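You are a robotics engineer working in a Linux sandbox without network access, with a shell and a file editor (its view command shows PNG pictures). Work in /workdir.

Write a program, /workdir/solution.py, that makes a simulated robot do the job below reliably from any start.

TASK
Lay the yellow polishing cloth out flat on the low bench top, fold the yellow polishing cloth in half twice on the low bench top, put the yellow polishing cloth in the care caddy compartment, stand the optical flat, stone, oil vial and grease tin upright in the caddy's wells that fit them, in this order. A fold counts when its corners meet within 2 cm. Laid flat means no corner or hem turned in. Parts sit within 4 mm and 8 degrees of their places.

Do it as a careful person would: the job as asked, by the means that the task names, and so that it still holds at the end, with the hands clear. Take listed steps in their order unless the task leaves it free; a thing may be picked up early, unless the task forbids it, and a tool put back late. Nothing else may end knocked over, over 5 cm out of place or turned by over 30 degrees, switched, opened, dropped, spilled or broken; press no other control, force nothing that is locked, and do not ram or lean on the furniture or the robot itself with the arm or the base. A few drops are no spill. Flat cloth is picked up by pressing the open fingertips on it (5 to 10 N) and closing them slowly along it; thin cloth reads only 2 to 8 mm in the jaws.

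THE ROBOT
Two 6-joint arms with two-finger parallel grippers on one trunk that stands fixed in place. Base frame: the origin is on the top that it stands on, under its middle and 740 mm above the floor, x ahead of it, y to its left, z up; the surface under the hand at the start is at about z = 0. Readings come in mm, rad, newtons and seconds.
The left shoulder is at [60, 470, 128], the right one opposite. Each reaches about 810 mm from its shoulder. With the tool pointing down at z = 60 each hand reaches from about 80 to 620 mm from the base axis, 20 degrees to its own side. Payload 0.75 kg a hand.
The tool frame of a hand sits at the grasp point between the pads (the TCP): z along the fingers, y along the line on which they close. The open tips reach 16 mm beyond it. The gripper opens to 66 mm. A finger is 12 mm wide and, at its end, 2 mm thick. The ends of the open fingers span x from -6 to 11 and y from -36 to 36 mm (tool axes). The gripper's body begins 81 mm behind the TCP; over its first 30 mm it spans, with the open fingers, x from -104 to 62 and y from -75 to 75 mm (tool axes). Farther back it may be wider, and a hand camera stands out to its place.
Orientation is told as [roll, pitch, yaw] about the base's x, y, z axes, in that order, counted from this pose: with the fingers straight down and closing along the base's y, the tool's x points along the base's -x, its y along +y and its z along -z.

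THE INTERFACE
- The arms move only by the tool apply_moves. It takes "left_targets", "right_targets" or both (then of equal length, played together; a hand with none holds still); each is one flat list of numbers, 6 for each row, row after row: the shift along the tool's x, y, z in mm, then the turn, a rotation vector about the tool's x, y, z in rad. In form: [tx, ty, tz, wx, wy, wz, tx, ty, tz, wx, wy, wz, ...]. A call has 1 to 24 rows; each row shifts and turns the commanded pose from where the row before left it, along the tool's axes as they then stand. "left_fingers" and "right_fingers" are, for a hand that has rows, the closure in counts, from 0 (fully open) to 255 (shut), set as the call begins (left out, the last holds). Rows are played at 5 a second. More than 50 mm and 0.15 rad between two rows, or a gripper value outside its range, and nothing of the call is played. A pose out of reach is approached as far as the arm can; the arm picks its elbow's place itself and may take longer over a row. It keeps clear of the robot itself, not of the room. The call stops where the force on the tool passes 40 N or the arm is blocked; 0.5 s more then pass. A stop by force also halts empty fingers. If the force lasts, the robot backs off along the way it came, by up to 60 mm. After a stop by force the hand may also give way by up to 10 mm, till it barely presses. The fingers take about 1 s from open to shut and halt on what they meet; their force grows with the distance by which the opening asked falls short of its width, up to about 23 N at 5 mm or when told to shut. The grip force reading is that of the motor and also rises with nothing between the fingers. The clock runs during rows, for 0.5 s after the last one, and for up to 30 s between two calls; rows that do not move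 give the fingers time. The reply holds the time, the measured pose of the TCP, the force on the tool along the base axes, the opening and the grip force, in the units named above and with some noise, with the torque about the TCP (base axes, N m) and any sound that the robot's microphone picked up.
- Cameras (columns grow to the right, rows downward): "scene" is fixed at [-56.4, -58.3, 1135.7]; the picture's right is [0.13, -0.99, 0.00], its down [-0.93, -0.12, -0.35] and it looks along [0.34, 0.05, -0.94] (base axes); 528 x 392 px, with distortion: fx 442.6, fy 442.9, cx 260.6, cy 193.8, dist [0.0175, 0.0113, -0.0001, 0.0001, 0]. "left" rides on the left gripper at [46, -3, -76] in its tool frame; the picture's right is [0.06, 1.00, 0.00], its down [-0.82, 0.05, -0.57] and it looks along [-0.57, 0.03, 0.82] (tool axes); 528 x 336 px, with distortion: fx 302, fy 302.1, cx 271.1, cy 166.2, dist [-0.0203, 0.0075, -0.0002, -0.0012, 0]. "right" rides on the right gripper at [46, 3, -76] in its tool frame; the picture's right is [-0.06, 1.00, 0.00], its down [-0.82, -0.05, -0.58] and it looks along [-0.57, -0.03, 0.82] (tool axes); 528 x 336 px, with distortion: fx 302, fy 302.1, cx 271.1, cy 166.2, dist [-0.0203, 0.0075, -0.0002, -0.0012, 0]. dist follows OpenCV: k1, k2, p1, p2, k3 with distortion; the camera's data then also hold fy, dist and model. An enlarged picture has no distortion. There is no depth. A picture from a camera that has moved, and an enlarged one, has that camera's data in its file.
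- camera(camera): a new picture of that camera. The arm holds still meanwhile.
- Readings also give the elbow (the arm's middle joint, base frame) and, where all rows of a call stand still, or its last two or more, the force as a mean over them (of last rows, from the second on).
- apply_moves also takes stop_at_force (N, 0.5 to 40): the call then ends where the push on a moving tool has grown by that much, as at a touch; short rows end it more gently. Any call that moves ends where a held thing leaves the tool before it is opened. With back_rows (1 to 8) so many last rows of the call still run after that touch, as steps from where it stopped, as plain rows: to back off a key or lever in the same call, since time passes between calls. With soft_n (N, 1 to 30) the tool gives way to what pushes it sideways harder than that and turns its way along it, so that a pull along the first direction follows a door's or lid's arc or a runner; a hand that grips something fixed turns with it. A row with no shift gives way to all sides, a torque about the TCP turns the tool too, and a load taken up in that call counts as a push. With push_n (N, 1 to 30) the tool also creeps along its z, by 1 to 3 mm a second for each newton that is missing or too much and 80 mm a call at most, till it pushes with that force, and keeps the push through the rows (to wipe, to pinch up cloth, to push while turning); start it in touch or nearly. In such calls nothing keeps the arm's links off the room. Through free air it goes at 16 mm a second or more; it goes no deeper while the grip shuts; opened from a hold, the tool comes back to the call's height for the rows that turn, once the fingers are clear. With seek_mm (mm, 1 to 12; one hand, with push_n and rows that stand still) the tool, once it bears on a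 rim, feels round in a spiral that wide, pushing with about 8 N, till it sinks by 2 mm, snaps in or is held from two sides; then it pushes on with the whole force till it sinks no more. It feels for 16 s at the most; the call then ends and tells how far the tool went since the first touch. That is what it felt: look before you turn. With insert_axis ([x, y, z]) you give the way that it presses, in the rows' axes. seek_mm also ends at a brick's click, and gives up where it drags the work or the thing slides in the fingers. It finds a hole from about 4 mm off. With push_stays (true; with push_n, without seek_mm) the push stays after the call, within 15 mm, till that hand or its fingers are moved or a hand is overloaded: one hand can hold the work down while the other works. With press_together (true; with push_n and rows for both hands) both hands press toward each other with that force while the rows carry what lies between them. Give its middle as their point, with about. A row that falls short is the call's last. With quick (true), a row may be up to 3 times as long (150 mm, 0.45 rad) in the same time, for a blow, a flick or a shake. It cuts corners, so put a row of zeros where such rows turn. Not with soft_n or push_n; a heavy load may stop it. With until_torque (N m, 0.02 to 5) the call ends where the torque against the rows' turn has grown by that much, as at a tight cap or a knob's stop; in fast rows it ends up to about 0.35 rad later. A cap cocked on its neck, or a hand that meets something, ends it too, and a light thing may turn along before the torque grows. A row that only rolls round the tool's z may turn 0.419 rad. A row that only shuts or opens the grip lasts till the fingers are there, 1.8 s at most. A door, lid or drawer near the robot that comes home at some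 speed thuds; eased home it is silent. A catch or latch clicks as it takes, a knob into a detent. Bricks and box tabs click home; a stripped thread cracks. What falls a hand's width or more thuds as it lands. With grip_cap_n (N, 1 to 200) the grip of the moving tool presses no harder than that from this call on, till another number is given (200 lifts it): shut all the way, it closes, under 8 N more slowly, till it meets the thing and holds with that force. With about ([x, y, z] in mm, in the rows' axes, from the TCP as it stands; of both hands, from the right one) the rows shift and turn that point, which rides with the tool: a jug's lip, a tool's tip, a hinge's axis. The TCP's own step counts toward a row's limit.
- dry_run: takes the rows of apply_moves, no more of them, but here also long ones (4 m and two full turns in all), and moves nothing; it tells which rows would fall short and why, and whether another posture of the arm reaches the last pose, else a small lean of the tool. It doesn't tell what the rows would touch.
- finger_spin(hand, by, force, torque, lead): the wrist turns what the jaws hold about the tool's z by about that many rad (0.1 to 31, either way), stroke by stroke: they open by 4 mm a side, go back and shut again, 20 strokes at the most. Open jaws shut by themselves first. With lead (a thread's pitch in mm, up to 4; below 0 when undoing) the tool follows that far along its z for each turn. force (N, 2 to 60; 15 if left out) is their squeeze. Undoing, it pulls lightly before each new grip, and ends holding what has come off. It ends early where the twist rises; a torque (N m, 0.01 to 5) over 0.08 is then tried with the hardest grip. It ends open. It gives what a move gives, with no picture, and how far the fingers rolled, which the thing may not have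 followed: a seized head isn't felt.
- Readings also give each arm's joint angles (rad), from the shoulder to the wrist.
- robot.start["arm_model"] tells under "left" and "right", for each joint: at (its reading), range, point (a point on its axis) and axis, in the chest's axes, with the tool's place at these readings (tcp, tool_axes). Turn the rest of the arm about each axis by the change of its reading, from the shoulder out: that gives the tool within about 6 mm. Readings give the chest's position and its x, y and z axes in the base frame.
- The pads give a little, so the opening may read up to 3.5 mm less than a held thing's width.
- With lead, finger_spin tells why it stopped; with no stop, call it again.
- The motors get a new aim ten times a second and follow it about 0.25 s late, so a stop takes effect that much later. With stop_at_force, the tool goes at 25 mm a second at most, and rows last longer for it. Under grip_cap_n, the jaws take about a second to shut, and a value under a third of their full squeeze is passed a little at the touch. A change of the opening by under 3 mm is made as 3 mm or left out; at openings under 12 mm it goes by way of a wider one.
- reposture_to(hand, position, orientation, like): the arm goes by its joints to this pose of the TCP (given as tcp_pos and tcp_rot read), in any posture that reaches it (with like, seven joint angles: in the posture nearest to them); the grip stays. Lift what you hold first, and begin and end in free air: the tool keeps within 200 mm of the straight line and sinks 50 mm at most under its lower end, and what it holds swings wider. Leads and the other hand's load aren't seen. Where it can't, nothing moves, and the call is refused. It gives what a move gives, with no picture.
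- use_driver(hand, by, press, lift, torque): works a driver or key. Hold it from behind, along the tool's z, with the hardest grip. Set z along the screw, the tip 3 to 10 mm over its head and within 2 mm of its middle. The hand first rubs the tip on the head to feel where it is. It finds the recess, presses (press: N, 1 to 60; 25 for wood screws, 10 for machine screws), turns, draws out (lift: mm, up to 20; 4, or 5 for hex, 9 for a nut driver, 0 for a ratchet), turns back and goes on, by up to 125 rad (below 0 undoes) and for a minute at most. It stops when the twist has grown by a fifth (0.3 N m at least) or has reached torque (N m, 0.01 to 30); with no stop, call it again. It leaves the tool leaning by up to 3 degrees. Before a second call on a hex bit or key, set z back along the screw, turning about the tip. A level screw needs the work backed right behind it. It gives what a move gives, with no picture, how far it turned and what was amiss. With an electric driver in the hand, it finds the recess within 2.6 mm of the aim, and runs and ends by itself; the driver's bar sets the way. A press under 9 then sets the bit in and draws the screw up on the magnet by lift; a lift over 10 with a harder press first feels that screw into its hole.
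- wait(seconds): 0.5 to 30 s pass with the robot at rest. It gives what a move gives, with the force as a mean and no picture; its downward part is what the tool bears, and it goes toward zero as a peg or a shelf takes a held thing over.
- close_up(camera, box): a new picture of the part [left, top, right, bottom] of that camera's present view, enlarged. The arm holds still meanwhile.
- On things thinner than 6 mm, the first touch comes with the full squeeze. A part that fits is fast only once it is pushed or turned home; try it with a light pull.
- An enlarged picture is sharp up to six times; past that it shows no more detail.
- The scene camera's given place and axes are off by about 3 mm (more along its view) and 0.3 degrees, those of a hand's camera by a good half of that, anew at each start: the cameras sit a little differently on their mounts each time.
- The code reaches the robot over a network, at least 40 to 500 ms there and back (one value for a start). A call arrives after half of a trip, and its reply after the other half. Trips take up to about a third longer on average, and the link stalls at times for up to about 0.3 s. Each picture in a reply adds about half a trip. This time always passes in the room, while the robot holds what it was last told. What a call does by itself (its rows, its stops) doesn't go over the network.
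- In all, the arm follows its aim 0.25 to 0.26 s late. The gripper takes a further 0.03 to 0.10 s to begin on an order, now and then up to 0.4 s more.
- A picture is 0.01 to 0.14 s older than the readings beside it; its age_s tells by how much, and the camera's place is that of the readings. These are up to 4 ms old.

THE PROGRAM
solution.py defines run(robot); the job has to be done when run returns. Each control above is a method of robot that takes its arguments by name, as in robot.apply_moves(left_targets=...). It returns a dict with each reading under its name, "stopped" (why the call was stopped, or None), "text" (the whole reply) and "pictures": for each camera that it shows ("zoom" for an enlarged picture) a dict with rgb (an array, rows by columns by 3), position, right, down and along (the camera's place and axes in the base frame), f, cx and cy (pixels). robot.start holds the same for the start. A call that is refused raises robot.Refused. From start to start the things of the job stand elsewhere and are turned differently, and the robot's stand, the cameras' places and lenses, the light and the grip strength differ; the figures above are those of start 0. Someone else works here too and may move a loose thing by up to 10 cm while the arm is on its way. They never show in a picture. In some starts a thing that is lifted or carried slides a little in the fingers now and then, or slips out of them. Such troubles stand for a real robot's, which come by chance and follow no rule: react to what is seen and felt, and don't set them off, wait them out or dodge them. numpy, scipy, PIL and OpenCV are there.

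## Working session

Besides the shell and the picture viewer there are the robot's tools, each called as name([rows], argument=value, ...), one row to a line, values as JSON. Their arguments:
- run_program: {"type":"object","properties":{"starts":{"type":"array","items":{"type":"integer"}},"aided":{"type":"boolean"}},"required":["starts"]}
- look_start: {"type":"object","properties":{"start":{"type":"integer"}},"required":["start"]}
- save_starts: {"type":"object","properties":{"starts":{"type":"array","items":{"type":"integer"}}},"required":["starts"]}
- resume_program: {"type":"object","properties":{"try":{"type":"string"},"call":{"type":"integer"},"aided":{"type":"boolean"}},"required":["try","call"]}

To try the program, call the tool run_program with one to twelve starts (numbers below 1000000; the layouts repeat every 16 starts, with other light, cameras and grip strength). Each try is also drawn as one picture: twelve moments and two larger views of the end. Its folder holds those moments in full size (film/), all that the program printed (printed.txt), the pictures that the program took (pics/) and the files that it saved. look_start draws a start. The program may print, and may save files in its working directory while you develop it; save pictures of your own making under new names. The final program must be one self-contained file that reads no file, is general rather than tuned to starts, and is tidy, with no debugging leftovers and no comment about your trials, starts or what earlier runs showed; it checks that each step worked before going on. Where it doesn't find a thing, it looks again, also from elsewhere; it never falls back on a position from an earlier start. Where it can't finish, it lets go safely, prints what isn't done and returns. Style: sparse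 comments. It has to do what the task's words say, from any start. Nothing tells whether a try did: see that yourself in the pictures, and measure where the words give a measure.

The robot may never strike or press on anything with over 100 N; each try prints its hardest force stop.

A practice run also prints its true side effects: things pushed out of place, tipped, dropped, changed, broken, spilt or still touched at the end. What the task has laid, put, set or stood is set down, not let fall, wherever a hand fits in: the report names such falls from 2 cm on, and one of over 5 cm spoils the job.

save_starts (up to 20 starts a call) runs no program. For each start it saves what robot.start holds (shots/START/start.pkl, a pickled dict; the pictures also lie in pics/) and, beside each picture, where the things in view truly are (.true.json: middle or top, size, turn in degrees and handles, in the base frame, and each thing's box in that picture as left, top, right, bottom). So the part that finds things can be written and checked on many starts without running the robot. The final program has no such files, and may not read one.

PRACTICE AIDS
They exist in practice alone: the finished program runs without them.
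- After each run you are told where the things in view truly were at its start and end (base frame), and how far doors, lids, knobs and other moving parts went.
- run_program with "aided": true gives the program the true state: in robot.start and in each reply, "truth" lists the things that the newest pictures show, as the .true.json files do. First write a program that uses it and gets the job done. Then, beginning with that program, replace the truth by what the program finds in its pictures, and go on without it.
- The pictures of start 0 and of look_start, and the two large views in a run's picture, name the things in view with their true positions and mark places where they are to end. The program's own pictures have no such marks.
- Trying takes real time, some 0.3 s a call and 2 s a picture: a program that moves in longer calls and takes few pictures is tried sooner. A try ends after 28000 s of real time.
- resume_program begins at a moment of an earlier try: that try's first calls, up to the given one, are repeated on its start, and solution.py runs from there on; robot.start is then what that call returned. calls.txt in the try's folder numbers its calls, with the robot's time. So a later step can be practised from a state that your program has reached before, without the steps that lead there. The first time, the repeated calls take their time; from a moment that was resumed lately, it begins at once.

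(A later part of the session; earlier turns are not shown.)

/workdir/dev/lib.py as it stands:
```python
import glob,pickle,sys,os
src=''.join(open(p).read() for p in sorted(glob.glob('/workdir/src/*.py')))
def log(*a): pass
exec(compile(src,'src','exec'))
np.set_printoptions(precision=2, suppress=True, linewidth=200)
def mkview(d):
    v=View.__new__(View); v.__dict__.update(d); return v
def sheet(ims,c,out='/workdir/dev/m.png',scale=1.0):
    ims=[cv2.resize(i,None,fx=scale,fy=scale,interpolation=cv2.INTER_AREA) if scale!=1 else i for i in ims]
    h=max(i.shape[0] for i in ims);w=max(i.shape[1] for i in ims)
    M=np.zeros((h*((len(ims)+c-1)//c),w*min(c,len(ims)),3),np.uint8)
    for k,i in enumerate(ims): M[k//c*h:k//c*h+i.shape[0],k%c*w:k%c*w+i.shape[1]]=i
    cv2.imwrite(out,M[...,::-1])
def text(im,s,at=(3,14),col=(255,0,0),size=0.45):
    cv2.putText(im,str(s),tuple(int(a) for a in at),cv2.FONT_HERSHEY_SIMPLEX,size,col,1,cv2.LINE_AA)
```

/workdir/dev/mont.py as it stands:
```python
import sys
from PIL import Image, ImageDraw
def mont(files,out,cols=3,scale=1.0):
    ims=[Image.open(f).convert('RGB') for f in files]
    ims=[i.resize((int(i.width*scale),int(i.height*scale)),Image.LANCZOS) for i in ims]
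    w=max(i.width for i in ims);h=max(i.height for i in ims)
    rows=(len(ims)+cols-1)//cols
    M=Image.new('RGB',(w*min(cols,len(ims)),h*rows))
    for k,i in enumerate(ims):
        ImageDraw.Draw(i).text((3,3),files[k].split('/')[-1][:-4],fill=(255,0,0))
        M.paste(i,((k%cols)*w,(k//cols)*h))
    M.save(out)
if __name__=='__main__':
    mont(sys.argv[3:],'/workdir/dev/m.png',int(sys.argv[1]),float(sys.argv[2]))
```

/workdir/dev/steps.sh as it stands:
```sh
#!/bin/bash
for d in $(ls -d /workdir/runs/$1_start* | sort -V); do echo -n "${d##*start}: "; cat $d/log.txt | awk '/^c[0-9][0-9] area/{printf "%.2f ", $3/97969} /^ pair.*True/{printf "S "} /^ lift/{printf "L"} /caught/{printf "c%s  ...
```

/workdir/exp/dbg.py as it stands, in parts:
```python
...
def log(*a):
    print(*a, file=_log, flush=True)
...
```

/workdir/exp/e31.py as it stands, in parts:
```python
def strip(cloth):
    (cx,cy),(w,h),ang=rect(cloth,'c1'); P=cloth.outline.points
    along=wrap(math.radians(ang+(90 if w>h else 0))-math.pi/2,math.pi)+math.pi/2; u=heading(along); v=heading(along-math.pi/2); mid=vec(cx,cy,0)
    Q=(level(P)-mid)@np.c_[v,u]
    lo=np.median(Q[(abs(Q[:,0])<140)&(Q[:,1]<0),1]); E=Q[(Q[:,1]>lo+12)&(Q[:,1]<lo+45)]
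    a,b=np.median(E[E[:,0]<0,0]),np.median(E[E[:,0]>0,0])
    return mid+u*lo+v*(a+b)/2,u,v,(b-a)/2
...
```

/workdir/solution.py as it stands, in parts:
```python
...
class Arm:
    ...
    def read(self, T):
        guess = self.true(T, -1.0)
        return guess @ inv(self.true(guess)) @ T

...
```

```bash
cd /workdir; grep -n "^MEET\|^SKEW\|^ROLL\|^STRIP_C\|^HANGS\|^FOLD_X" -A0 src_082/40_cloth.py; cat > dev/q1.py <<'E'
import glob,re,numpy as np
rows=[]
num=lambda s:[list(map(float,m.split(','))) for m in re.findall(r'\(([-\d,]+)\)',s)]
for run in ('080','081','082','084'):
    for d in sorted(glob.glob(f'/workdir/runs/{run}_start*')):
        cur={}
        for l in open(d+'/log.txt'):
            if l.startswith(' FOLD flat'): cur={'e':float(l.split()[3])}
            elif l.startswith('   laid'): cur['laid']=num(l)
            elif l.startswith('   left'): cur['left']=num(l)
            elif l.startswith(' STRIP'): cur['strip']=l.split()[3]
            elif l.startswith(' FOLDED') and 'true' in l and 'left' in cur:
                t=float(l.split()[5]); r=num(l)
                f=lambda a:'(%4d,%4d)'%(a[0],a[1])
                print(run,d[-2:],'e %5.1f'%cur['e'],'L2-L1',f(cur['left'][0]),'L3-L4',f(cur['left'][1]),'L1',f(cur['left'][2]),'L4',f(cur['left'][3]),'Rtip',f(cur['left'][5]),'Ltip',f(cur['laid'][4]),'| true %4.1f'%t,*[f(x) for x in r[:3]], ' L3-L1',f(np.subtract(r[2],r[0])))
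E
python3 dev/q1.py
```

```text
8:FOLD_X = 234.0
--
10:HANGS = 138.0
11:SKEW = 7.0
12:MEET = vec(-3, 12, 0)
13:STRIP_CORNER = vec(144, 14)
--
19:ROLL = [(10, 3, 2), (25, 4, 4), (45, 4, 5), (67, 4, 5), (90, 4, 4), (105, 4, 3), (120, 6, 2), (135, 12, 1),
081 16 e   2.5 L2-L1 (   2,   4) L3-L4 (   9,   3) L1 ( 372, 112) L4 ( 365,-203) Rtip ( 235,-188) Ltip ( 236,  98) | true 18.8 ( -11,   9) ( -10,  15) (  -8,  17)  L3-L1 (   3,   8)
081 16 e  12.5 L2-L1 (   8,  10) L3-L4 (   7,   6) L1 ( 369, 104) L4 ( 362,-208) Rtip ( 234,-188) Ltip ( 234,  94) | true 12.2 ( -11,  -1) (  -4,   9) (  -7,   3)  L3-L1 (   4,   4)
081 18 e   1.5 L2-L1 (   1,   1) L3-L4 (   7,   1) L1 ( 378, 113) L4 ( 372,-204) Rtip ( 235,-187) Ltip ( 235,  99) | true 15.5 (  -8,   9) (  -7,  11) (  -4,  15)  L3-L1 (   4,   6)
081 19 e  14.3 L2-L1 (   5,   4) L3-L4 (  -5,   6) L1 ( 375, 113) L4 ( 371,-201) Rtip ( 235,-186) Ltip ( 237,  96) | true 20.0 ( -15,  11) ( -12,  16) (  -3,   0)  L3-L1 (  12, -11)
081 19 e   2.3 L2-L1 (   3,   4) L3-L4 (  12,   1) L1 ( 372, 115) L4 ( 368,-199) Rtip ( 235,-188) Ltip ( 234,  97) | true 18.7 (  -8,  12) (  -5,  18) (  -3,  18)  L3-L1 (   5,   6)
081 19 e  18.2 L2-L1 (   7,   5) L3-L4 (   0,  10) L1 ( 372, 116) L4 ( 372,-200) Rtip ( 235,-185) Ltip ( 235,  96) | true 11.0 ( -11,   1) (  -6,   8) (  -4,   0)  L3-L1 (   7,  -1)
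081 20 e   2.9 L2-L1 (   4,   1) L3-L4 (   7,   1) L1 ( 377, 111) L4 ( 372,-206) Rtip ( 237,-188) Ltip ( 233, 100) | true 16.6 ( -14,   9) ( -12,  11) (  -1,  13)  L3-L1 (  13,   4)
081 21 e   6.2 L2-L1 (   6,   0) L3-L4 (   9,   8) L1 ( 377, 108) L4 ( 365,-209) Rtip ( 234,-188) Ltip ( 235,  96) | true 17.5 ( -14,  10) (  -9,  15) (  -7,  15)  L3-L1 (   7,   5)
081 21 e  16.2 L2-L1 (   3,  11) L3-L4 (  -2,  16) L1 ( 377, 108) L4 ( 366,-207) Rtip ( 235,-188) Ltip ( 236,  99) | true 15.0 ( -12,  -3) ( -12,   9) (  -6,  -1)  L3-L1 (   6,   2)
081 22 e   9.0 L2-L1 (   5,   5) L3-L4 (   5,   3) L1 ( 373,  79) L4 ( 369,-235) Rtip ( 236,-217) Ltip ( 233,  70) | true  7.2 (  -6,  -4) (  -3,   1) (  -2,   1)  L3-L1 (   4,   5)
081 23 e   5.1 L2-L1 (   6,   3) L3-L4 (   3,   4) L1 ( 368, 114) L4 ( 366,-203) Rtip ( 236,-189) Ltip ( 233,  99) | true 23.3 ( -20,  12) ( -14,  16) (  -8,   3)  L3-L1 (  12,  -9)
081 23 e   9.5 L2-L1 (  -1,   7) L3-L4 (  11,  10) L1 ( 371, 113) L4 ( 364,-202) Rtip ( 236,-184) Ltip ( 236, 101) | true 19.7 ( -13,  -2) ( -17,  10) (  -5,  -1)  L3-L1 (   8,   1)
081 23 e   7.9 L2-L1 (   5,  -8) L3-L4 ( -11,  -6) L1 ( 369, 113) L4 ( 363,-202) Rtip ( 235,-188) Ltip ( 234,  99) | true 29.1 (  -4,  -3) (  -2,  -5) ( -15,  21)  L3-L1 ( -11,  24)
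081 25 e   2.7 L2-L1 (   6,  -2) L3-L4 (   8,  -1) L1 ( 368, 116) L4 ( 368,-199) Rtip ( 236,-187) Ltip ( 234, 101) | true 19.2 (  -8,   2) (  -4,   5) (  -3,  19)  L3-L1 (   5,  17)
081 25 e  -1.4 L2-L1 (   6,  -3) L3-L4 (   8,  -1) L1 ( 368, 112) L4 ( 368,-203) Rtip ( 235,-190) Ltip ( 234, 100) | true 19.8 ( -13,  15) (  -7,  12) (  -4,  17)  L3-L1 (   9,   2)
081 27 e  15.0 L2-L1 (   6,   3) L3-L4 (  -5,  10) L1 ( 366, 114) L4 ( 367,-202) Rtip ( 236,-188) Ltip ( 234, 101) | true  9.2 (  -9,  -2) (  -6,   3) (  -4,   0)  L3-L1 (   5,   2)
081 28 e   4.5 L2-L1 (   7,   6) L3-L4 (   8,   3) L1 ( 370, 110) L4 ( 369,-206) Rtip ( 238,-190) Ltip ( 235, 102) | true 17.5 ( -11,  -3) (  -5,   4) ( -15,   9)  L3-L1 (  -4,  12)
081 28 e  10.0 L2-L1 (   3,  12) L3-L4 (   5,   8) L1 ( 374,  94) L4 ( 355,-220) Rtip ( 235,-185) Ltip ( 236,  95) | true 44.9 (  12, -34) (  13, -22) ( -12,   4)  L3-L1 ( -24,  38)
081 28 e  -7.6 L2-L1 (   7,  -2) L3-L4 (  14, -17) L1 ( 371, 107) L4 ( 349,-192) Rtip ( 237,-189) Ltip ( 235, 101) | true 36.0 (  -2,  17) (   3,  19) (   1,  36)  L3-L1 (   3,  19)
081 29 e   6.4 L2-L1 (   4,   4) L3-L4 (   3,   7) L1 ( 377, 106) L4 ( 370,-212) Rtip ( 236,-188) Ltip ( 235,  99) | true 16.1 (  -9, -11) (  -7,  -6) ( -11,   5)  L3-L1 (  -2,  16)
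081 29 e   9.0 L2-L1 (   6,   2) L3-L4 (   7,   4) L1 ( 376, 107) L4 ( 372,-210) Rtip ( 236,-188) Ltip ( 234,  98) | true 18.4 ( -15,  10) ( -12,  14) (  -5,  15)  L3-L1 (  10,   5)
081 30 e   7.4 L2-L1 (   5,   5) L3-L4 (  10,   3) L1 ( 377, 114) L4 ( 365,-202) Rtip ( 237,-186) Ltip ( 235, 100) | true 14.6 (  -4,   6) (   1,  12) (  -4,  14)  L3-L1 (   0,   8)
082 32 e   6.3 L2-L1 (   6,   3) L3-L4 (   9,   2) L1 ( 374, 109) L4 ( 360,-207) Rtip ( 235,-187) Ltip ( 236,  97) | true 17.7 (  -9,   9) (  -3,  12) (  -5,  17)  L3-L1 (   4,   8)
082 32 e   9.0 L2-L1 (   4,   8) L3-L4 (   9,   9) L1 ( 374, 106) L4 ( 365,-210) Rtip ( 236,-188) Ltip ( 234,  97) | true 26.2 (   3, -26) (   5, -16) (  -4,  -1)  L3-L1 (  -7,  25)
082 32 e  -0.4 L2-L1 (  17,  -3) L3-L4 (  20, -18) L1 ( 362, 114) L4 ( 350,-187) Rtip ( 236,-191) Ltip ( 234,  99) | true 26.0 (  -4,   4) (  11,   3) (   0,  26)  L3-L1 (   4,  22)
082 33 e   8.0 L2-L1 (   4,   2) L3-L4 (   7,   9) L1 ( 363, 112) L4 ( 360,-204) Rtip ( 233,-188) Ltip ( 234, 100) | true 16.5 (  -7, -12) (  -4,  -9) ( -11,   4)  L3-L1 (  -4,  16)
082 34 e   7.1 L2-L1 (   4,   5) L3-L4 (  10,   3) L1 ( 369, 114) L4 ( 362,-201) Rtip ( 236,-186) Ltip ( 234,  99) | true 10.0 ( -10,  -1) (  -7,   5) (  -5,   4)  L3-L1 (   5,   5)
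082 35 e  10.5 L2-L1 (  15,  30) L3-L4 (  32,   5) L1 ( 355,  82) L4 ( 338,-208) Rtip ( 235,-188) Ltip ( 234, 100) | true 43.0 ( -41, -13) ( -36,  20) ( -13,  -2)  L3-L1 (  28,  11)
082 36 e   5.0 L2-L1 (   3,   3) L3-L4 (   8,   5) L1 ( 375, 106) L4 ( 362,-211) Rtip ( 236,-193) Ltip ( 235,  96) | true 12.6 (  -7,   2) (  -5,   8) (  -4,  12)  L3-L1 (   3,  10)
082 37 e  -0.5 L2-L1 (   3,   1) L3-L4 (   7,   3) L1 ( 373, 112) L4 ( 368,-205) Rtip ( 236,-188) Ltip ( 233, 100) | true 18.4 (  -9,   0) (  -8,   1) ( -16,   9)  L3-L1 (  -7,   9)
082 37 e   5.1 L2-L1 (   3,  -2) L3-L4 (   9,   5) L1 ( 372, 109) L4 ( 367,-206) Rtip ( 236,-187) Ltip ( 235,  98) | true 22.8 ( -13,  12) ( -10,  19) (  -9,  21)  L3-L1 (   4,   9)
082 38 e   6.5 L2-L1 (   3,   2) L3-L4 (   4,   3) L1 ( 364,  84) L4 ( 368,-234) Rtip ( 236,-211) Ltip ( 233,  75) | true 29.4 (   2, -18) (   3, -15) (  -7,  10)  L3-L1 (  -9,  28)
082 38 e   3.0 L2-L1 (   5,  -1) L3-L4 (   5,   3) L1 ( 362,  80) L4 ( 366,-236) Rtip ( 235,-213) Ltip ( 232,  75) | true 24.0 (  -4, -14) (  -1, -11) (  -5,  10)  L3-L1 (  -1,  24)
082 39 e   3.0 L2-L1 (   7,   0) L3-L4 (   8,   1) L1 ( 374, 111) L4 ( 374,-206) Rtip ( 235,-189) Ltip ( 234, 100) | true 33.1 (  -2, -11) (   5, -10) ( -11,  19)  L3-L1 (  -9,  30)
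082 39 e   2.6 L2-L1 (   0,   2) L3-L4 (   6,   7) L1 ( 378, 109) L4 ( 372,-207) Rtip ( 234,-186) Ltip ( 234, 100) | true 15.7 ( -13,   4) ( -14,   7) (  -9,   7)  L3-L1 (   4,   3)
082 41 e  19.9 L2-L1 (   6,  10) L3-L4 (  10,   8) L1 ( 377,  95) L4 ( 365,-219) Rtip ( 235,-186) Ltip ( 237, 100) | true 24.1 ( -20,   4) ( -18,  16) (  -7,   4)  L3-L1 (  13,   0)
082 41 e   5.5 L2-L1 (   3,   3) L3-L4 (   5,   2) L1 ( 378,  98) L4 ( 372,-215) Rtip ( 236,-188) Ltip ( 234,  99) | true 23.0 (  -9,  -9) (  -6,  -3) (  -8,  14)  L3-L1 (   1,  23)
082 42 e   4.6 L2-L1 (   6,   2) L3-L4 (   4,   2) L1 ( 373, 110) L4 ( 373,-204) Rtip ( 235,-190) Ltip ( 234, 100) | true 20.5 ( -18,   7) ( -14,  15) (  -6,  17)  L3-L1 (  12,  10)
082 43 e   9.6 L2-L1 (   0,   3) L3-L4 (  -2,  10) L1 ( 374, 117) L4 ( 367,-202) Rtip ( 234,-186) Ltip ( 235,  98) | true  8.6 (  -7,  -5) (  -8,  -1) (  -4,  -2)  L3-L1 (   3,   3)
084 44 e   8.6 L2-L1 (   4,   8) L3-L4 (   8,   8) L1 ( 369, 107) L4 ( 368,-207) Rtip ( 235,-189) Ltip ( 232, 101) | true 13.4 ( -12,  -6) ( -11,   3) (  -3,  -2)  L3-L1 (   9,   4)
084 45 e   7.2 L2-L1 (   5,   4) L3-L4 (   7,   3) L1 ( 379, 111) L4 ( 369,-206) Rtip ( 236,-188) Ltip ( 234, 101) | true 25.2 ( -15,  10) ( -12,  16) ( -14,  21)  L3-L1 (   1,  11)
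084 45 e  13.6 L2-L1 (   8,   5) L3-L4 (   8,   8) L1 ( 379, 113) L4 ( 370,-204) Rtip ( 233,-187) Ltip ( 236, 100) | true 19.4 ( -13,   9) (  -6,  15) ( -11,  16)  L3-L1 (   2,   7)
084 45 e  11.5 L2-L1 (   5,   6) L3-L4 (   7,   7) L1 ( 382, 110) L4 ( 375,-206) Rtip ( 236,-185) Ltip ( 237,  96) | true 35.7 ( -11,   8) (  -7,  14) ( -14, -21)  L3-L1 (  -3, -29)
084 46 e   7.9 L2-L1 (   1,  -2) L3-L4 (   2,   3) L1 ( 373, 108) L4 ( 366,-209) Rtip ( 233,-189) Ltip ( 234, 102) | true 14.4 (  -9,   4) ( -11,   8) (  -8,  12)  L3-L1 (   1,   8)
084 46 e   9.9 L2-L1 (   7,   2) L3-L4 (   7,   3) L1 ( 370, 106) L4 ( 364,-209) Rtip ( 236,-187) Ltip ( 236,  97) | true 19.7 ( -14,  12) ( -10,  17) (  -8,  18)  L3-L1 (   6,   6)
084 46 e  10.1 L2-L1 (   3,   5) L3-L4 (   2,   4) L1 ( 370, 104) L4 ( 365,-209) Rtip ( 237,-185) Ltip ( 235,  98) | true 19.7 ( -13,  12) ( -10,  17) (  -6,  12)  L3-L1 (   7,   0)
084 47 e  12.0 L2-L1 (   3,   5) L3-L4 (   9,   6) L1 ( 370, 111) L4 ( 367,-203) Rtip ( 237,-186) Ltip ( 235,  95) | true 23.3 ( -14,  13) ( -12,  20) (  -9,  18)  L3-L1 (   5,   5)
084 48 e   9.8 L2-L1 (   8,   5) L3-L4 (   3,   5) L1 ( 371, 107) L4 ( 365,-209) Rtip ( 237,-189) Ltip ( 233, 100) | true 13.0 ( -13,   0) (  -7,   6) (  -7,   3)  L3-L1 (   6,   3)
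084 49 e   4.6 L2-L1 (   9,  -1) L3-L4 (   9,   4) L1 ( 371, 102) L4 ( 364,-209) Rtip ( 238,-187) Ltip ( 236, 100) | true 24.7 ( -21,  13) ( -11,  18) ( -13,  20)  L3-L1 (   8,   7)
084 49 e   7.0 L2-L1 (   6,   3) L3-L4 (   4,   2) L1 ( 369, 108) L4 ( 365,-206) Rtip ( 235,-186) Ltip ( 233,  99) | true 24.8 ( -20,  14) ( -16,  19) ( -12,  21)  L3-L1 (   8,   7)
084 49 e  -1.5 L2-L1 (   6,  -6) L3-L4 (  11,  -1) L1 ( 369, 108) L4 ( 360,-207) Rtip ( 235,-187) Ltip ( 235, 100) | true 27.7 ( -21,  18) ( -15,  17) (  -7,  21)  L3-L1 (  14,   3)
084 50 e  14.4 L2-L1 (   4,   5) L3-L4 (   3,   5) L1 ( 368, 108) L4 ( 365,-207) Rtip ( 236,-190) Ltip ( 235,  98) | true 15.0 ( -11,  -1) (  -8,   7) (  -9,  12)  L3-L1 (   2,  13)
084 51 e   4.0 L2-L1 (   3,   3) L3-L4 (  11,   1) L1 ( 365, 108) L4 ( 357,-205) Rtip ( 233,-185) Ltip ( 236,  99) | true 23.4 ( -17,  13) ( -15,  18) (  -4,  18)  L3-L1 (  13,   5)
084 51 e  18.9 L2-L1 (   8,  11) L3-L4 (   8,   9) L1 ( 361, 103) L4 ( 364,-212) Rtip ( 236,-185) Ltip ( 235,  95) | true 22.7 ( -21,   6) ( -15,  17) (  -6,   0)  L3-L1 (  15,  -6)
084 51 e   6.1 L2-L1 (   8,   5) L3-L4 (  19,   5) L1 ( 361,  97) L4 ( 339,-218) Rtip ( 237,-187) Ltip ( 234, 101) | true 28.2 ( -21,  15) ( -16,  22) (  -8,  27)  L3-L1 (  13,  12)
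084 52 e  12.5 L2-L1 (   8,   4) L3-L4 (   9,   3) L1 ( 359, 110) L4 ( 359,-204) Rtip ( 237,-185) Ltip ( 236,  95) | true 18.4 ( -14,  11) (  -7,  17) (  -4,  15)  L3-L1 (  10,   4)
084 53 e  11.3 L2-L1 (   7,   5) L3-L4 (  12,   4) L1 ( 372,  96) L4 ( 356,-219) Rtip ( 234,-187) Ltip ( 236,  95) | true 27.3 ( -13,  14) (  -6,  20) ( -13,  24)  L3-L1 (   0,  10)
084 53 e   7.0 L2-L1 (   6,   8) L3-L4 (  10,   6) L1 ( 372,  96) L4 ( 358,-220) Rtip ( 236,-186) Ltip ( 238,  97) | true 19.2 ( -14,   8) (  -9,  17) (  -6,   3)  L3-L1 (   8,  -5)
084 55 e   7.0 L2-L1 (   1,   0) L3-L4 (   7,   4) L1 ( 370, 112) L4 ( 367,-205) Rtip ( 235,-186) Ltip ( 236,  94) | true 20.6 ( -14,  11) ( -13,  16) (  -5,  14)  L3-L1 (   9,   3)
084 55 e  14.9 L2-L1 (   7,   8) L3-L4 (  12,  15) L1 ( 366, 109) L4 ( 357,-207) Rtip ( 234,-188) Ltip ( 235,  98) | true 18.0 ( -15,   6) ( -10,  15) (  -7,   6)  L3-L1 (   8,   0)
```

```bash
cd /workdir/dev; R=../runs/084_start54; python3 mont.py 5 0.6 $R/c0[2-9].png $R/c1[0-5].png $R/c2[4].png; grep -E "quad|pair.*True|plan|gap|^c[0-9][0-9] \[" $R/log.txt | sed -n 8,60p | cut -c1-190; for r in 081_start16 082_start32; do ls ../runs/$r | grep -i sol; done
```

```text
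   gap 249 245
   gap 249 254
c02 [[507, -207, 3], [517, 79, 6], [328, 140, 3], [204, -148, 3]] sides [286.2 198.6 313.6 308.7] 0.76 top 33.0
   quad [315.4 275.1 194.1 331.1] [19.3 11.5  0.3  0.6] [66.  39.9]
 pair 7.7 [ 213.4 -147.7] [336.1 139.3] 313 True
  plan (array([0., 0.]), array([0., 0.]), np.float64(-1.0), np.float64(23.0)) 0.0
   gap 285 285
   gap 285 284
   gap 285 284
c03 [[472, -234, 3], [471, 81, 7], [219, 78, 1], [160, -219, 1]] sides [315.  252.1 302.8 312.4] 0.91 top 19.0
   quad [283.  314.  276.7 314. ] [1.  1.9 0.7 2.1] [28.7 15.4]
c04 [[437, -229, 3], [431, 85, 7], [179, 80, 1], [122, -222, 2]] sides [314.1 252.1 307.3 315.1] 0.91 top 17.0
   quad [289.1 311.7 276.8 314.5] [2.9 1.1 1.  1.6] [25.5 15.8]
 pair 7.2 [ 444.  -226.5] [436.2  86.4] 313 True
  plan (array([0., 0.]), array([0., 0.]), np.float64(1.0), np.float64(-1.0)) 0.0
   gap 285 283
   gap 285 284
   gap 285 288
c05 [[501, -227, 3], [495, 80, 2], [235, 91, 1], [257, -214, 1]] sides [307.1 260.2 305.8 244.4] 0.91 top 16.0
   quad [285.2 309.8 283.8 317.5] [8.5 4.6 7.4 5.3] [34.3  4.3]
c06 [[535, -226, 3], [528, 81, 5], [255, 87, 1], [285, -217, 1]] sides [307.1 273.1 305.5 250.2] 0.93 top 16.0
   quad [288.2 308.9 295.1 316.5] [8.6 2.4 4.8 6.9] [29.   1.3]
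 pair 6.6 [ 540.9 -223.4] [533.   82.5] 313 True
  plan (array([0., 0.]), array([0.4, 0. ]), np.float64(1.0), np.float64(-1.0)) 0.0
   gap 285 277
   gap 285 281
   gap 285 288
c07 [[502, -224, 2], [505, 88, 2], [250, 104, 1], [253, -208, 1]] sides [312.  255.5 312.  249.5] 0.9 top 17.0
   quad [283.2 313.7 275.7 316.6] [1.1 3.4 7.  2.3] [33.3  9.7]
c08 [[536, -221, 2], [541, 83, 5], [264, 99, 1], [266, -216, 1]] sides [304.1 277.5 315.  270. ] 0.93 top 16.0
   quad [291.4 307.1 292.3 317. ] [4.6 2.3 3.2 5.1] [28.7  2.3]
 pair 7.0 [ 542.9 -217.9] [546.7  84.6] 313 True
  plan (array([0., 0.]), array([0.4, 0. ]), np.float64(1.0), np.float64(1.0)) 0.0
   gap 285 277
   gap 285 281
   gap 285 292
c09 [[503, -233, 2], [492, 73, 1], [233, 78, 1], [232, -238, 1]] sides [306.2 259.  316.  271. ] 0.91 top 15.0
   quad [285.2 313.4 274.5 315.8] [2.9 3.7 6.3 3.2] [30.4 12.8]
 pair 6.3 [ 509.6 -229.7] [497.8  72.2] 313 True
  plan (array([0., 0.]), array([0.2, 0. ]), np.float64(1.0), np.float64(-2.0)) 0.0
   gap 285 280
   gap 285 281
   gap 285 284
c10 [[513, -225, 2], [518, 85, 3], [250, 98, 1], [243, -217, 1]] sides [310.  268.3 315.1 270.1] 0.92 top 15.0
   quad [286.  315.7 279.2 315.6] [2.2 0.9 5.9 0.8] [27.5 10.6]
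c11 [[545, -223, 2], [557, 81, 5], [279, 101, 1], [270, -215, 1]] sides [304.3 278.7 316.1 275.1] 0.93 top 14.0
   quad [292.3 309.  288.2 316.5] [2.9 1.4 3.9 3.6] [27.2  4.8]
 pair 6.8 [561.9  82.1] [ 552.  -220.5] 313 True
  plan (array([0., 0.]), array([0.5, 0. ]), np.float64(1.0), np.float64(2.0)) 0.0
   gap 285 278
   gap 285 285
   gap 285 288
c12 [[501, -227, 2], [495, 77, 1], [232, 85, 1], [230, -231, 1]] sides [304.1 263.1 316.  271. ] 0.9 top 14.0
solution.py
solution.py
```

View /workdir/dev/m.png

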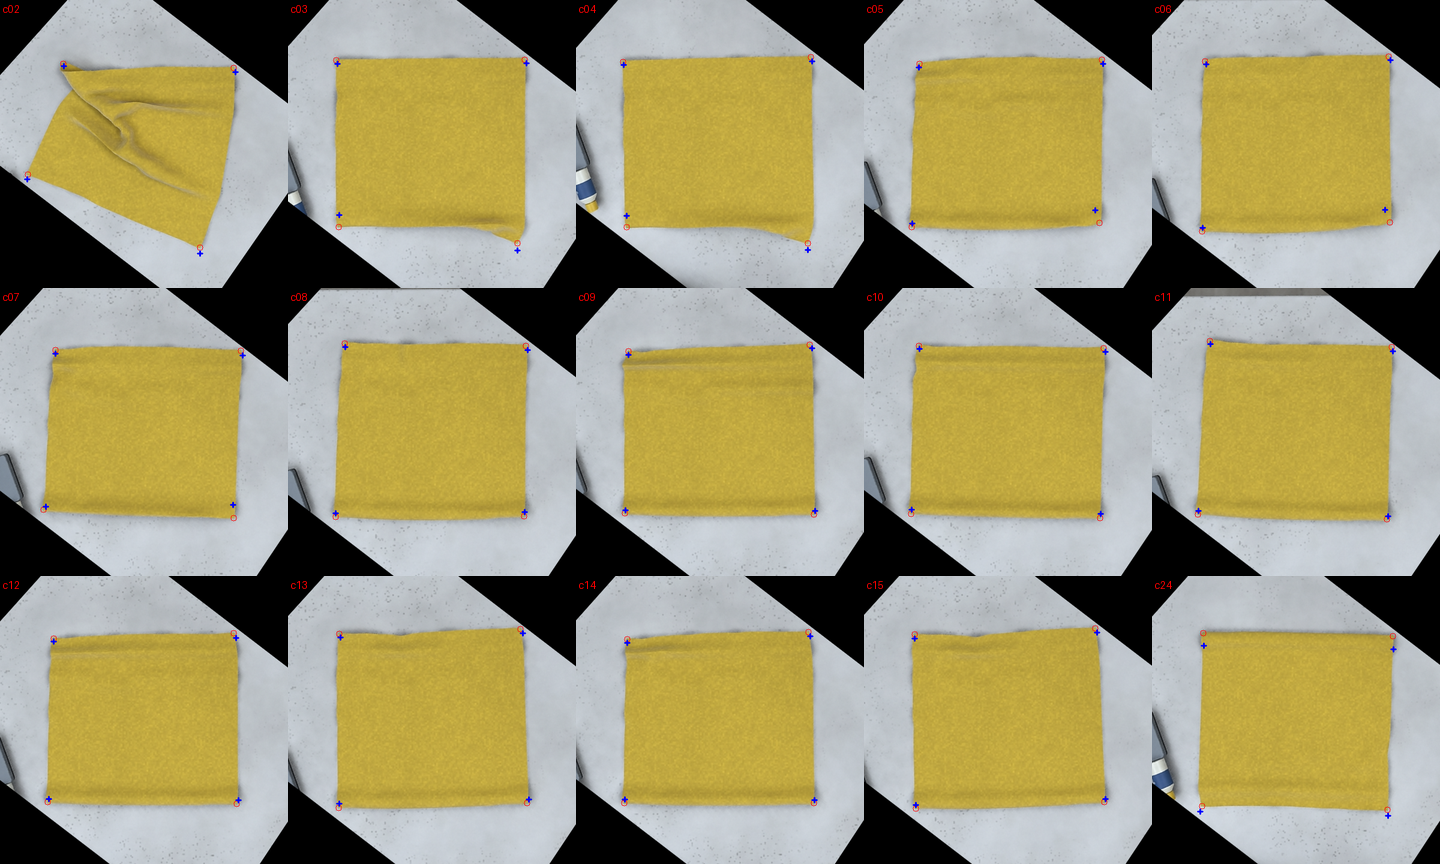

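```bash
cd /workdir; bash dev/steps.sh 081 | cut -c1-420; bash dev/steps.sh 082 | cut -c1-420; cat > dev/q2.py <<'E'
import glob,re,numpy as np
for run in ('081','082','084'):
    for d in sorted(glob.glob(f'/workdir/runs/{run}_start*')):
        L=open(d+'/log.txt').read().split('\n')
        for i,l in enumerate(L):
            if l.startswith(' FOLDED'):
                out=[];n=0;t0=None
                for m in L[i+1:]:
                    if m.startswith((' STOWED','DONE')): out=None;break
                    if re.match(r'c\d\d area',m):
                        n+=1; out.append('%.2f'%(float(m.split()[2])/97969))
                        if n==2: out.append('dt %d'%(float(m.split()[4])-t0)); break
                        t0=float(m.split()[4])
                    elif m.startswith(' lift'): out.append(m.strip())
                    elif m.startswith(' pair') and 'True' in m: out.append(m.strip())
                    elif m.startswith('  pinch'): out.append('w'+','.join(re.findall(r', ([\d.]+)\)',m)))
                    elif m.startswith('  caught'): out.append('c'+m.split()[1])
                    elif m.startswith('  hand over'): out.append('H')
                    elif m.startswith('  draw'): out.append('gap%d'%float(m.split()[2]))
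                if out: print(run,d[-2:],*out)
E
python3 dev/q2.py; diff <(sed -n '/def roll/,/def mismatch/p;/^ROLL/,+1p;/^MEET/p' runs/081_start16/solution.py) <(sed -n '/def roll/,/def mismatch/p;/^ROLL/,+1p;/^MEET/p' runs/082_start32/solution.py); cat dev/k7.py
```

```text
16: STOP 0.24 Lc1.5 H c6.3 0.39 Lc7.2 H c1.8 0.51 S 0.75 S 0.96 sm 0.99 t 1.00 FOLD s2.6 [19.3/18.8] 0.26 Lc0.0 c2.4 H c0.6 c1.8 0.45 S 0.59 S 0.98 t 0.98 FOLD s1.6 [11.3/12.2] {8.7/6.7 t=1139.6} F F F F F F F F F F F F F F F F F F F F F F F F F F F F F 
18: 0.22 Lc4.3 H c1.6 0.48 S 0.75 S 0.95 sm 0.97 S 0.98 comb1 0.98 TURN1 0.62 0.62 S 1.00 t 1.01 FOLD s2.9 [15.3/15.5] {14.0/13.0 t=724.6} F F F F F F F F F F F F F F F F F F F F F F F F F F F F F F 
19: 0.24 Lc1.9 0.49 S STOP 0.22 Lc9.2 H c1.9 0.50 S 0.94 sm 0.98 t 0.98 comb0 0.98 S 0.98 sm 0.98 comb1 0.99 t 0.97 FOLD s4.7 [21.6/20.0] 0.26 S 0.29 S 0.20 Lc2.0 H c0.3 c1.7 0.55 S 0.95 sm 0.98 comb0 0.98 t 0.99 FOLD s4.3 [17.2/18.7] {23.1/23.3 t=1269.8} 0.24 Lc3.2 H c2.4 H c1.9 0.50 S 0.98 t 0.97 FOLD s3.2 [10.4/11.0] {3.8/8.1 t=1624.1} in17 cloth@1624 
20: 0.22 Lc9.5 H c2.2 H c3.1 0.48 S 0.88 sm 0.98 t 1.00 FOLD s2.5 [11.6/16.6] {13.7/16.1 t=502.2} F F F F F F F F F F F F F F F F F F F F F F F F F F F F F F 
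21: 0.20 Lc0.0 c1.3 H c1.8 0.44 S 0.39 S 0.72 S 0.95 sm 0.98 comb3 0.98 TURN3 0.59 0.59 S 0.97 comb2 0.99 t 0.99 FOLD s3.3 [18.7/17.5] 0.26 Lc2.9 H c2.2 0.38 Lc1.6 H c1.8 0.54 S 0.96 sm 0.97 comb1 0.97 t 0.98 FOLD s2.9 [15.8/15.0] {16.9/12.8 t=1125.3} F F F F F F F F F F F F F F F F F F F F F F F F F F F F F 
22: 0.19 Lc2.0 H c1.8 0.53 S 0.87 sm 0.96 t 0.98 FOLD s3.4 [7.3/7.2] {4.2/4.0 t=407.0} F F F F F F F F F F F F F F F F F F F F F F F F F F F F F F 
23: 0.23 Lc1.9 H c1.9 0.42 S 0.60 S 0.96 sm 0.97 comb2 0.97 TURN2 0.60 0.61 S 1.00 t 1.00 FOLD s1.4 [21.6/23.3] 0.26 S 0.21 Lc1.9 0.46 S 0.50 S 0.93 sm 0.99 t 0.98 FOLD s9.1 [20.2/19.7] 0.26 S 0.47 S 0.50 S 0.53 S 0.96 S p0 0.96 comb1 0.97 TURN1 0.59 0.60 S 0.99 comb3 1.00 t 0.99 FOLD s10.4 [26.6/29.1] 0.27 
25: 0.21 Lc1.7 H c1.4 0.38 S p0 0.38 Lp0 0.38 Lc1.9 0.39 Lc1.8 H c1.6 0.46 S 0.60 S p0 0.58 S 0.35 S 0.35 S 0.35 S 0.96 sm 0.98 comb2 0.98 t 1.00 FOLD s33.5 0.49 S 0.48 S 0.96 sm 0.97 comb3 0.97 t 0.99 FOLD s9.8 [18.3/19.2] 0.25 S 0.23 Lc0.0 c1.9 H c1.7 0.58 S 0.92 S 0.99 t 1.00 FOLD s17.4 [17.1/19.8] 0.25 S STOP 0.34 
27: 0.20 Lc7.8 H c0.0 c1.8 0.50 S 0.88 sm 0.89 comb0 0.90 S 0.90 sm 0.90 comb0 0.90 S 0.98 sm 0.99 t 0.99 FOLD s3.6 [3.8/9.2] {9.5/5.8 t=781.0} in16 cloth@781 flat@972 stone@1083 vial@1193 tin@1306 
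28: 0.21 Lc1.4 H c1.7 0.54 S STOP 0.54 S 0.89 S 1.00 t 1.00 FOLD s2.2 [19.2/17.5] 0.25 Lc1.0 H 0.33 S 0.88 S 0.93 sm 0.97 t 0.97 FOLD s3.1 [29.7/44.9] 0.27 Lc1.7 H c1.7 0.48 S 0.83 S 0.93 S 0.98 sm 0.99 comb0 0.99 t 0.99 FOLD s1.9 [20.0/36.0] 0.26 L0.26 Lc2.4 H c1.7 H c1.4 0.43 S 0.44 S 0.78 
29: 0.21 Lc2.0 H c5.5 0.51 S 0.86 S 0.87 S 1.00 t 1.01 FOLD s3.5 [13.0/16.1] 0.26 Lc2.0 H c1.6 0.38 Lc2.0 H c1.6 0.51 S 0.86 S p0 0.98 comb1 0.98 t 0.99 FOLD s2.5 [18.0/18.4] 0.27 Lc7.0 H c4.3 H c2.3 0.36 Lc2.0 H c1.6 0.42 Lc1.6 H c1.6 0.54 S 0.56 S 0.74 
30: 0.21 Lc1.9 H c1.9 0.52 S 0.89 S 0.97 sm 0.99 t 0.98 FOLD s4.1 [12.5/14.6] {15.7/15.8 t=461.1} in18 cloth@461 flat@554 stone@641 vial@734 tin@835 
32: 0.25 Lc1.6 H c0.8 0.51 S STOP 0.93 sm 0.97 comb2 0.98 t 0.99 FOLD s1.9 [18.9/17.7] 0.26 Lc1.6 H c1.6 0.54 S 0.46 Lc1.6 0.45 S 0.54 S 0.95 sm 0.99 t 0.99 FOLD s2.9 [2.8/26.2] {21.1/24.1 t=938.2} 0.27 Lc1.6 H c2.4 H c1.6 0.28 Lc1.2 H STOP 0.24 Lc1.6 H c2.0 0.44 S 0.80 S 0.95 sm 0.95 comb3 0.96 TURN3 0.61 0.61 S 1.00 comb0 1.00 t 1.00 FOLD s2.5 [26.2/26.0] 0.26 Lc2.4 H c1.2 0.35 
33: 0.21 Lc1.6 0.45 S 0.47 S 0.77 S 0.99 t 0.99 FOLD s3.2 [12.9/16.5] {11.2/15.0 t=506.7} in13 cloth@506 flat@611 stone@707 vial@802 tin@899 
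34: 0.23 Lc1.7 0.44 S 0.67 S 0.77 S 0.92 sm 0.92 S 0.98 sm 0.99 t 0.98 FOLD s1.9 [10.7/10.0] {19.3/14.0 t=646.0} 0.24 Lc3.1 H c2.5 H c1.7 0.40 S 0.81 S 0.88 S 0.83 S 0.98 comb3 0.99 TURN3 0.60 0.60 S 0.98 sm 1.00 t 1.00 FOLD s26.3 0.50 S 0.45 S 0.42 Lc0.0 c0.0 c0.0 c0.0 c0.0 0.25 Lc2.8 H c0.0 c2.0 0.38 
35: 0.25 Lc1.9 H c0.0 c1.5 0.42 S 0.83 S 0.95 sm 0.98 comb3 0.99 t 0.99 FOLD s2.1 [43.2/43.0] 0.26 S 0.51 Lc1.9 H c1.5 0.43 Lc2.0 H c1.7 0.40 Lc0.7 c1.9 0.33 Lc1.9 0.35 Lc1.4 0.41 Lc1.7 H c1.4 0.34 Lc1.5 H c1.2 0.39 Lc1.5 H c0.9 0.51 S 0.48 S 0.46 S 0.51 S 0.50 Lc1.9 H c1.9 0.35 Lc1.7 0.34 Lc1.5 0.40 Lc1.4 0.34 
36: 0.22 Lc0.0 c0.0 c3.3 H c1.8 0.53 S 0.97 sm 0.99 t 1.00 FOLD s3.0 [13.4/12.6] {16.1/14.0 t=575.6} in20 cloth@575 F F F 
37: 0.20 Lc1.7 H c1.7 H c1.7 0.49 S 0.90 S 0.99 t 1.00 FOLD s1.1 [20.0/18.4] 0.26 Lc2.3 H c1.7 H c2.6 0.28 Lc2.6 H c1.7 0.41 Lc2.0 H c2.6 0.40 Lc1.7 H c1.7 0.39 Lc1.3 H c1.7 0.38 S 0.81 S 0.87 S 0.92 S 0.94 sm 0.94 comb2 0.94 comb1 0.94 S 0.97 sm 0.98 t 0.97 S 0.98 t 0.98 S 0.98 t 0.98 FOLD s6.8 [24.0/22.8] 0.26 Lc2.0 H c1.7 0.38 
38: 0.20 Lc0.0 c1.7 STOP 0.28 Lc1.7 0.51 S 0.99 t 1.00 FOLD s2.7 [13.6/29.4] 0.27 S 0.26 S 0.57 S 0.97 sm 0.98 t 1.00 FOLD s4.0 [12.4/24.0] {13.0/19.9 t=726.5} 0.26 Lc2.9 H c2.6 H c2.3 H c5.8 0.31 Lc4.9 H c1.7 H c1.7 0.35 Lc1.7 H c1.4 0.38 Lc1.7 H c2.3 0.28 Lc1.7 0.36 Lc1.7 H c2.3 0.42 Lc2.3 H c2.0 0.37 Lc2.6 H c0.3 c1.2 0.37 Lc1.4 H c1.2 0.35 Lc2.0 0.35 
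39: 0.22 Lc0.0 c1.8 H c1.8 0.42 S 0.65 S p0 0.69 S p0 0.70 S 0.89 S 0.96 sm 0.98 t 1.00 FOLD s2.9 [32.0/33.1] 0.26 S STOP 0.15 Lc2.0 H c2.0 0.31 Lc3.8 0.48 S 0.85 S 0.95 sm 0.97 t 0.99 FOLD s3.5 [11.1/15.7] {12.7/12.0 t=1267.0} in9 cloth@1267 flat@1372 stone@1484 vial@1591 tin@1696 
40: 0.20 Lc2.0 H c1.7 0.59 S STOP 0.29 S 0.26 Lc1.7 H 0.33 S 0.33 Lc7.3 H c1.7 0.46 S 0.47 Lc1.3 H c1.3 0.37 Lc1.7 H c0.3 c1.7 0.51 S 0.70 Lc1.7 H c1.7 0.30 Lc2.6 H c1.7 0.43 Lc1.3 0.38 Lc1.7 H c1.7 0.41 Lc1.0 H c1.7 0.40 Lc1.7 0.57 S 0.87 
41: 0.21 Lc0.0 c2.0 H c0.0 c1.4 0.38 S 0.50 S 0.94 sm 0.97 t 0.97 FOLD s5.1 [25.8/24.1] 0.26 Lc2.2 H c2.3 0.33 S 0.41 LSTOP 0.41 Lc0.0 c1.6 0.49 Lc0.0 c1.6 0.47 S 0.48 S 0.49 S 0.67 S 0.71 S 0.90 sm 0.92 comb2 0.93 TURN2 0.63 0.63 S 0.94 sm 0.95 S 0.99 t 1.00 FOLD s8.7 [14.1/23.0] {13.7/15.0 t=1487.2} 0.17 Lc2.2 H c2.9 H c8.1 H STOP 0.22 S 0.33 Lc0.0 c2.2 H c3.2 0.42 
42: 0.20 Lc1.8 0.50 S 0.77 S 0.92 sm 0.94 comb2 0.95 comb3 0.94 TURN3 0.60 0.60 S 0.96 sm 0.99 comb3 1.00 TURN3 0.60 0.60 S 0.98 sm 0.99 t 1.00 FOLD s9.3 [12.8/20.5] {13.8/13.6 t=785.9} in14 cloth@785 flat@875 stone@1020 vial@1111 tin@1209 
43: 0.20 Lc2.4 H c1.6 0.48 S 0.94 sm 0.98 t 0.98 FOLD s4.2 [2.4/8.6] {12.4/8.2 t=410.1} in14 cloth@410 flat@539 stone@628 vial@716 STOP tin@819 
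081 16 0.26 lift left [345.3  -5.4   0. ] w2.4 c0.0 c2.4 H c0.6 c1.8 gap382 0.45 dt 176
081 19 0.26 pair 4.1 [366.7 121.6] [213.5 112.5] 313 True w6.0,2.0 0.29 dt 60
081 21 0.26 lift left [244.5  88.1   0. ] w3.5 c2.9 H c2.2 gap362 0.38 dt 107
081 23 0.26 pair 4.3 [359.2 131.8] [204.5 126. ] 313 True w7.4,3.0 0.21 dt 59
081 23 0.26 pair 4.4 [378.9 116.9] [211.3 115.8] 313 True w4.1,4.4 0.47 dt 67
081 23 0.27
081 25 0.25 pair 5.2 [372.7 135.5] [228.5 129.7] 313 True w6.8,3.2 0.23 dt 59
081 25 0.25 pair 4.6 [372.3 -29. ] [376.5 129.7] 313 True w2.6,2.8 0.34 dt 60
081 28 0.25 lift right [236.4   3.5   0. ] w2.7 c1.0 H 0.33 dt 101
081 28 0.27 lift right [242.   -5.3   0. ] w2.7 c1.7 H c1.7 gap397 0.48 dt 109
081 28 0.26 lift right [244.7   1.6   0. ] w1.7 0.26 dt 37
081 29 0.26 lift left [348.9  99.7   0. ] w4.3 c2.0 H c1.6 gap328 0.38 dt 116
081 29 0.27 lift left [342.1 103.6   0. ] w3.9 c7.0 H c4.3 H c2.3 gap288 0.36 dt 153
082 32 0.26 lift left [245.5  96.9   0. ] w3.2 c1.6 H c1.6 gap384 0.54 dt 103
082 32 0.26 lift left [337.8 115.1   0. ] w3.6 c2.4 H c1.2 gap312 0.35 dt 100
082 35 0.26 pair 4.7 [356.2 145.8] [178.7 116.3] 313 True w9.4,3.6 0.51 dt 63
082 37 0.26 lift left [228.4  98.3   0. ] w3.3 c2.3 H c1.7 H c2.6 gap296 0.28 dt 132
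082 37 0.26 lift left [239.4  96.5   0. ] w3.0 c2.0 H c1.7 gap402 0.38 dt 106
082 38 0.27 pair 4.7 [358.7 121.6] [218.4 105.2] 313 True w4.6,8.4 0.26 dt 51
082 39 0.26 pair 4.8 [358.2 145.4] [216.4 133.2] 313 True w3.8,4.8 0.15 dt 76
082 41 0.26 lift left [234.2  96.6   0. ] w4.3 c2.2 H c2.3 gap305 0.33 dt 94
084 45 0.27 lift left [238.3  94.4   0. ] w2.5 c2.2 H c2.2 H c2.5 gap281 0.34 dt 130
084 45 0.26 lift left [249.6  96.3   0. ] w2.5 c1.7 H c3.4 gap310 0.57 dt 100
084 46 0.27 pair 4.5 [367.  130.6] [210.  114.5] 313 True w10.1,3.5 0.47 dt 54
084 46 0.26 pair 4.7 [369.5 125.7] [215.9 116.9] 313 True w7.0,3.5 0.23 dt 55
084 46 0.26 lift left [248.   88.7   0. ] w3.1 c2.0 H c2.3 H c2.0 gap310 0.27 dt 127
084 47 0.26 lift right [250.7  -8.    0. ] w1.4 0.25 dt 36
084 49 0.25 lift left [346.1   6.    0. ] w2.9 c2.4 H c0.8 gap365 0.49 dt 104
084 49 0.26 lift right [246.   -2.7   0. ] w7.1 c2.4 H c1.3 gap386 0.50 dt 115
084 49 0.26
084 51 0.26 lift right [252.3  -6.7   0. ] w3.1 c1.7 H c2.4 H c1.7 gap286 0.52 dt 123
084 51 0.26 lift left [243.9  86.1   0. ] w0.0 0.26 dt 28
084 51 0.27 lift left [339.4 110.1   0. ] w3.7 c2.0 H c1.4 H c2.0 gap404 0.27 dt 123
084 53 0.26 lift right [249.   -8.7   0. ] w2.2 c2.2 H c1.8 H c0.0 c1.3 gap257 0.49 dt 155
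084 53 0.26 lift left [346.7  93.2   0. ] w2.3 c3.2 gap380 0.51 dt 72
084 55 0.26 lift left [236.8  89.4   0. ] w4.1 c1.5 H c1.5 gap393 0.57 dt 97
1c1
< MEET = vec(1, 8, 0)
---
> MEET = vec(-3, 12, 0)
from lib import *
dia=lambda C:max(norm((a-b)[:2]) for a in C for b in C)
for run in ('081','082'):
  for d in sorted(glob.glob('../runs/%s_start*'%run)):
    for k in range(1,5):
        if not os.path.exists(d+'/f%d.pkl'%k): continue
        s=pickle.load(open(d+'/s%d.pkl'%k,'rb')); f=pickle.load(open(d+'/f%d.pkl'%k,'rb'))
        lower=Outline(mkview(s[0]),3.0).layer_corners(np.eye(2),3.0)+DRAGGED
        o=Outline(mkview(f[0]),4.0); _,size,angle=cv2.minAreaRect(o.points.astype(np.float32)); first=wrap(math.radians(angle),math.pi/2)
        tips=o.layer_corners([heading(first+a)[:2] for a in (0,math.pi/2)],5)
        t=dia(np.array(f[2]['cloth']['own_corners'])); e=farthest(tips,tips); h=tips[:,1].max()-lower[:,1].min(); sz=2*max(size)-SIDE-8
        acc=max(e,h,sz)<18.3
        print(run,d[-2:],k,'true %4.1f est %4.1f hidden %4.1f top-only %4.1f far %4.1f size %4.1f'%(t,e,h,tips[0,1]-lower[:,1].min(),farthest(tips,lower),sz),'acc' if acc else '   ','FALSE ACCEPT' if acc and t>20 else 'false reject' if not acc and t<18 else '')
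```

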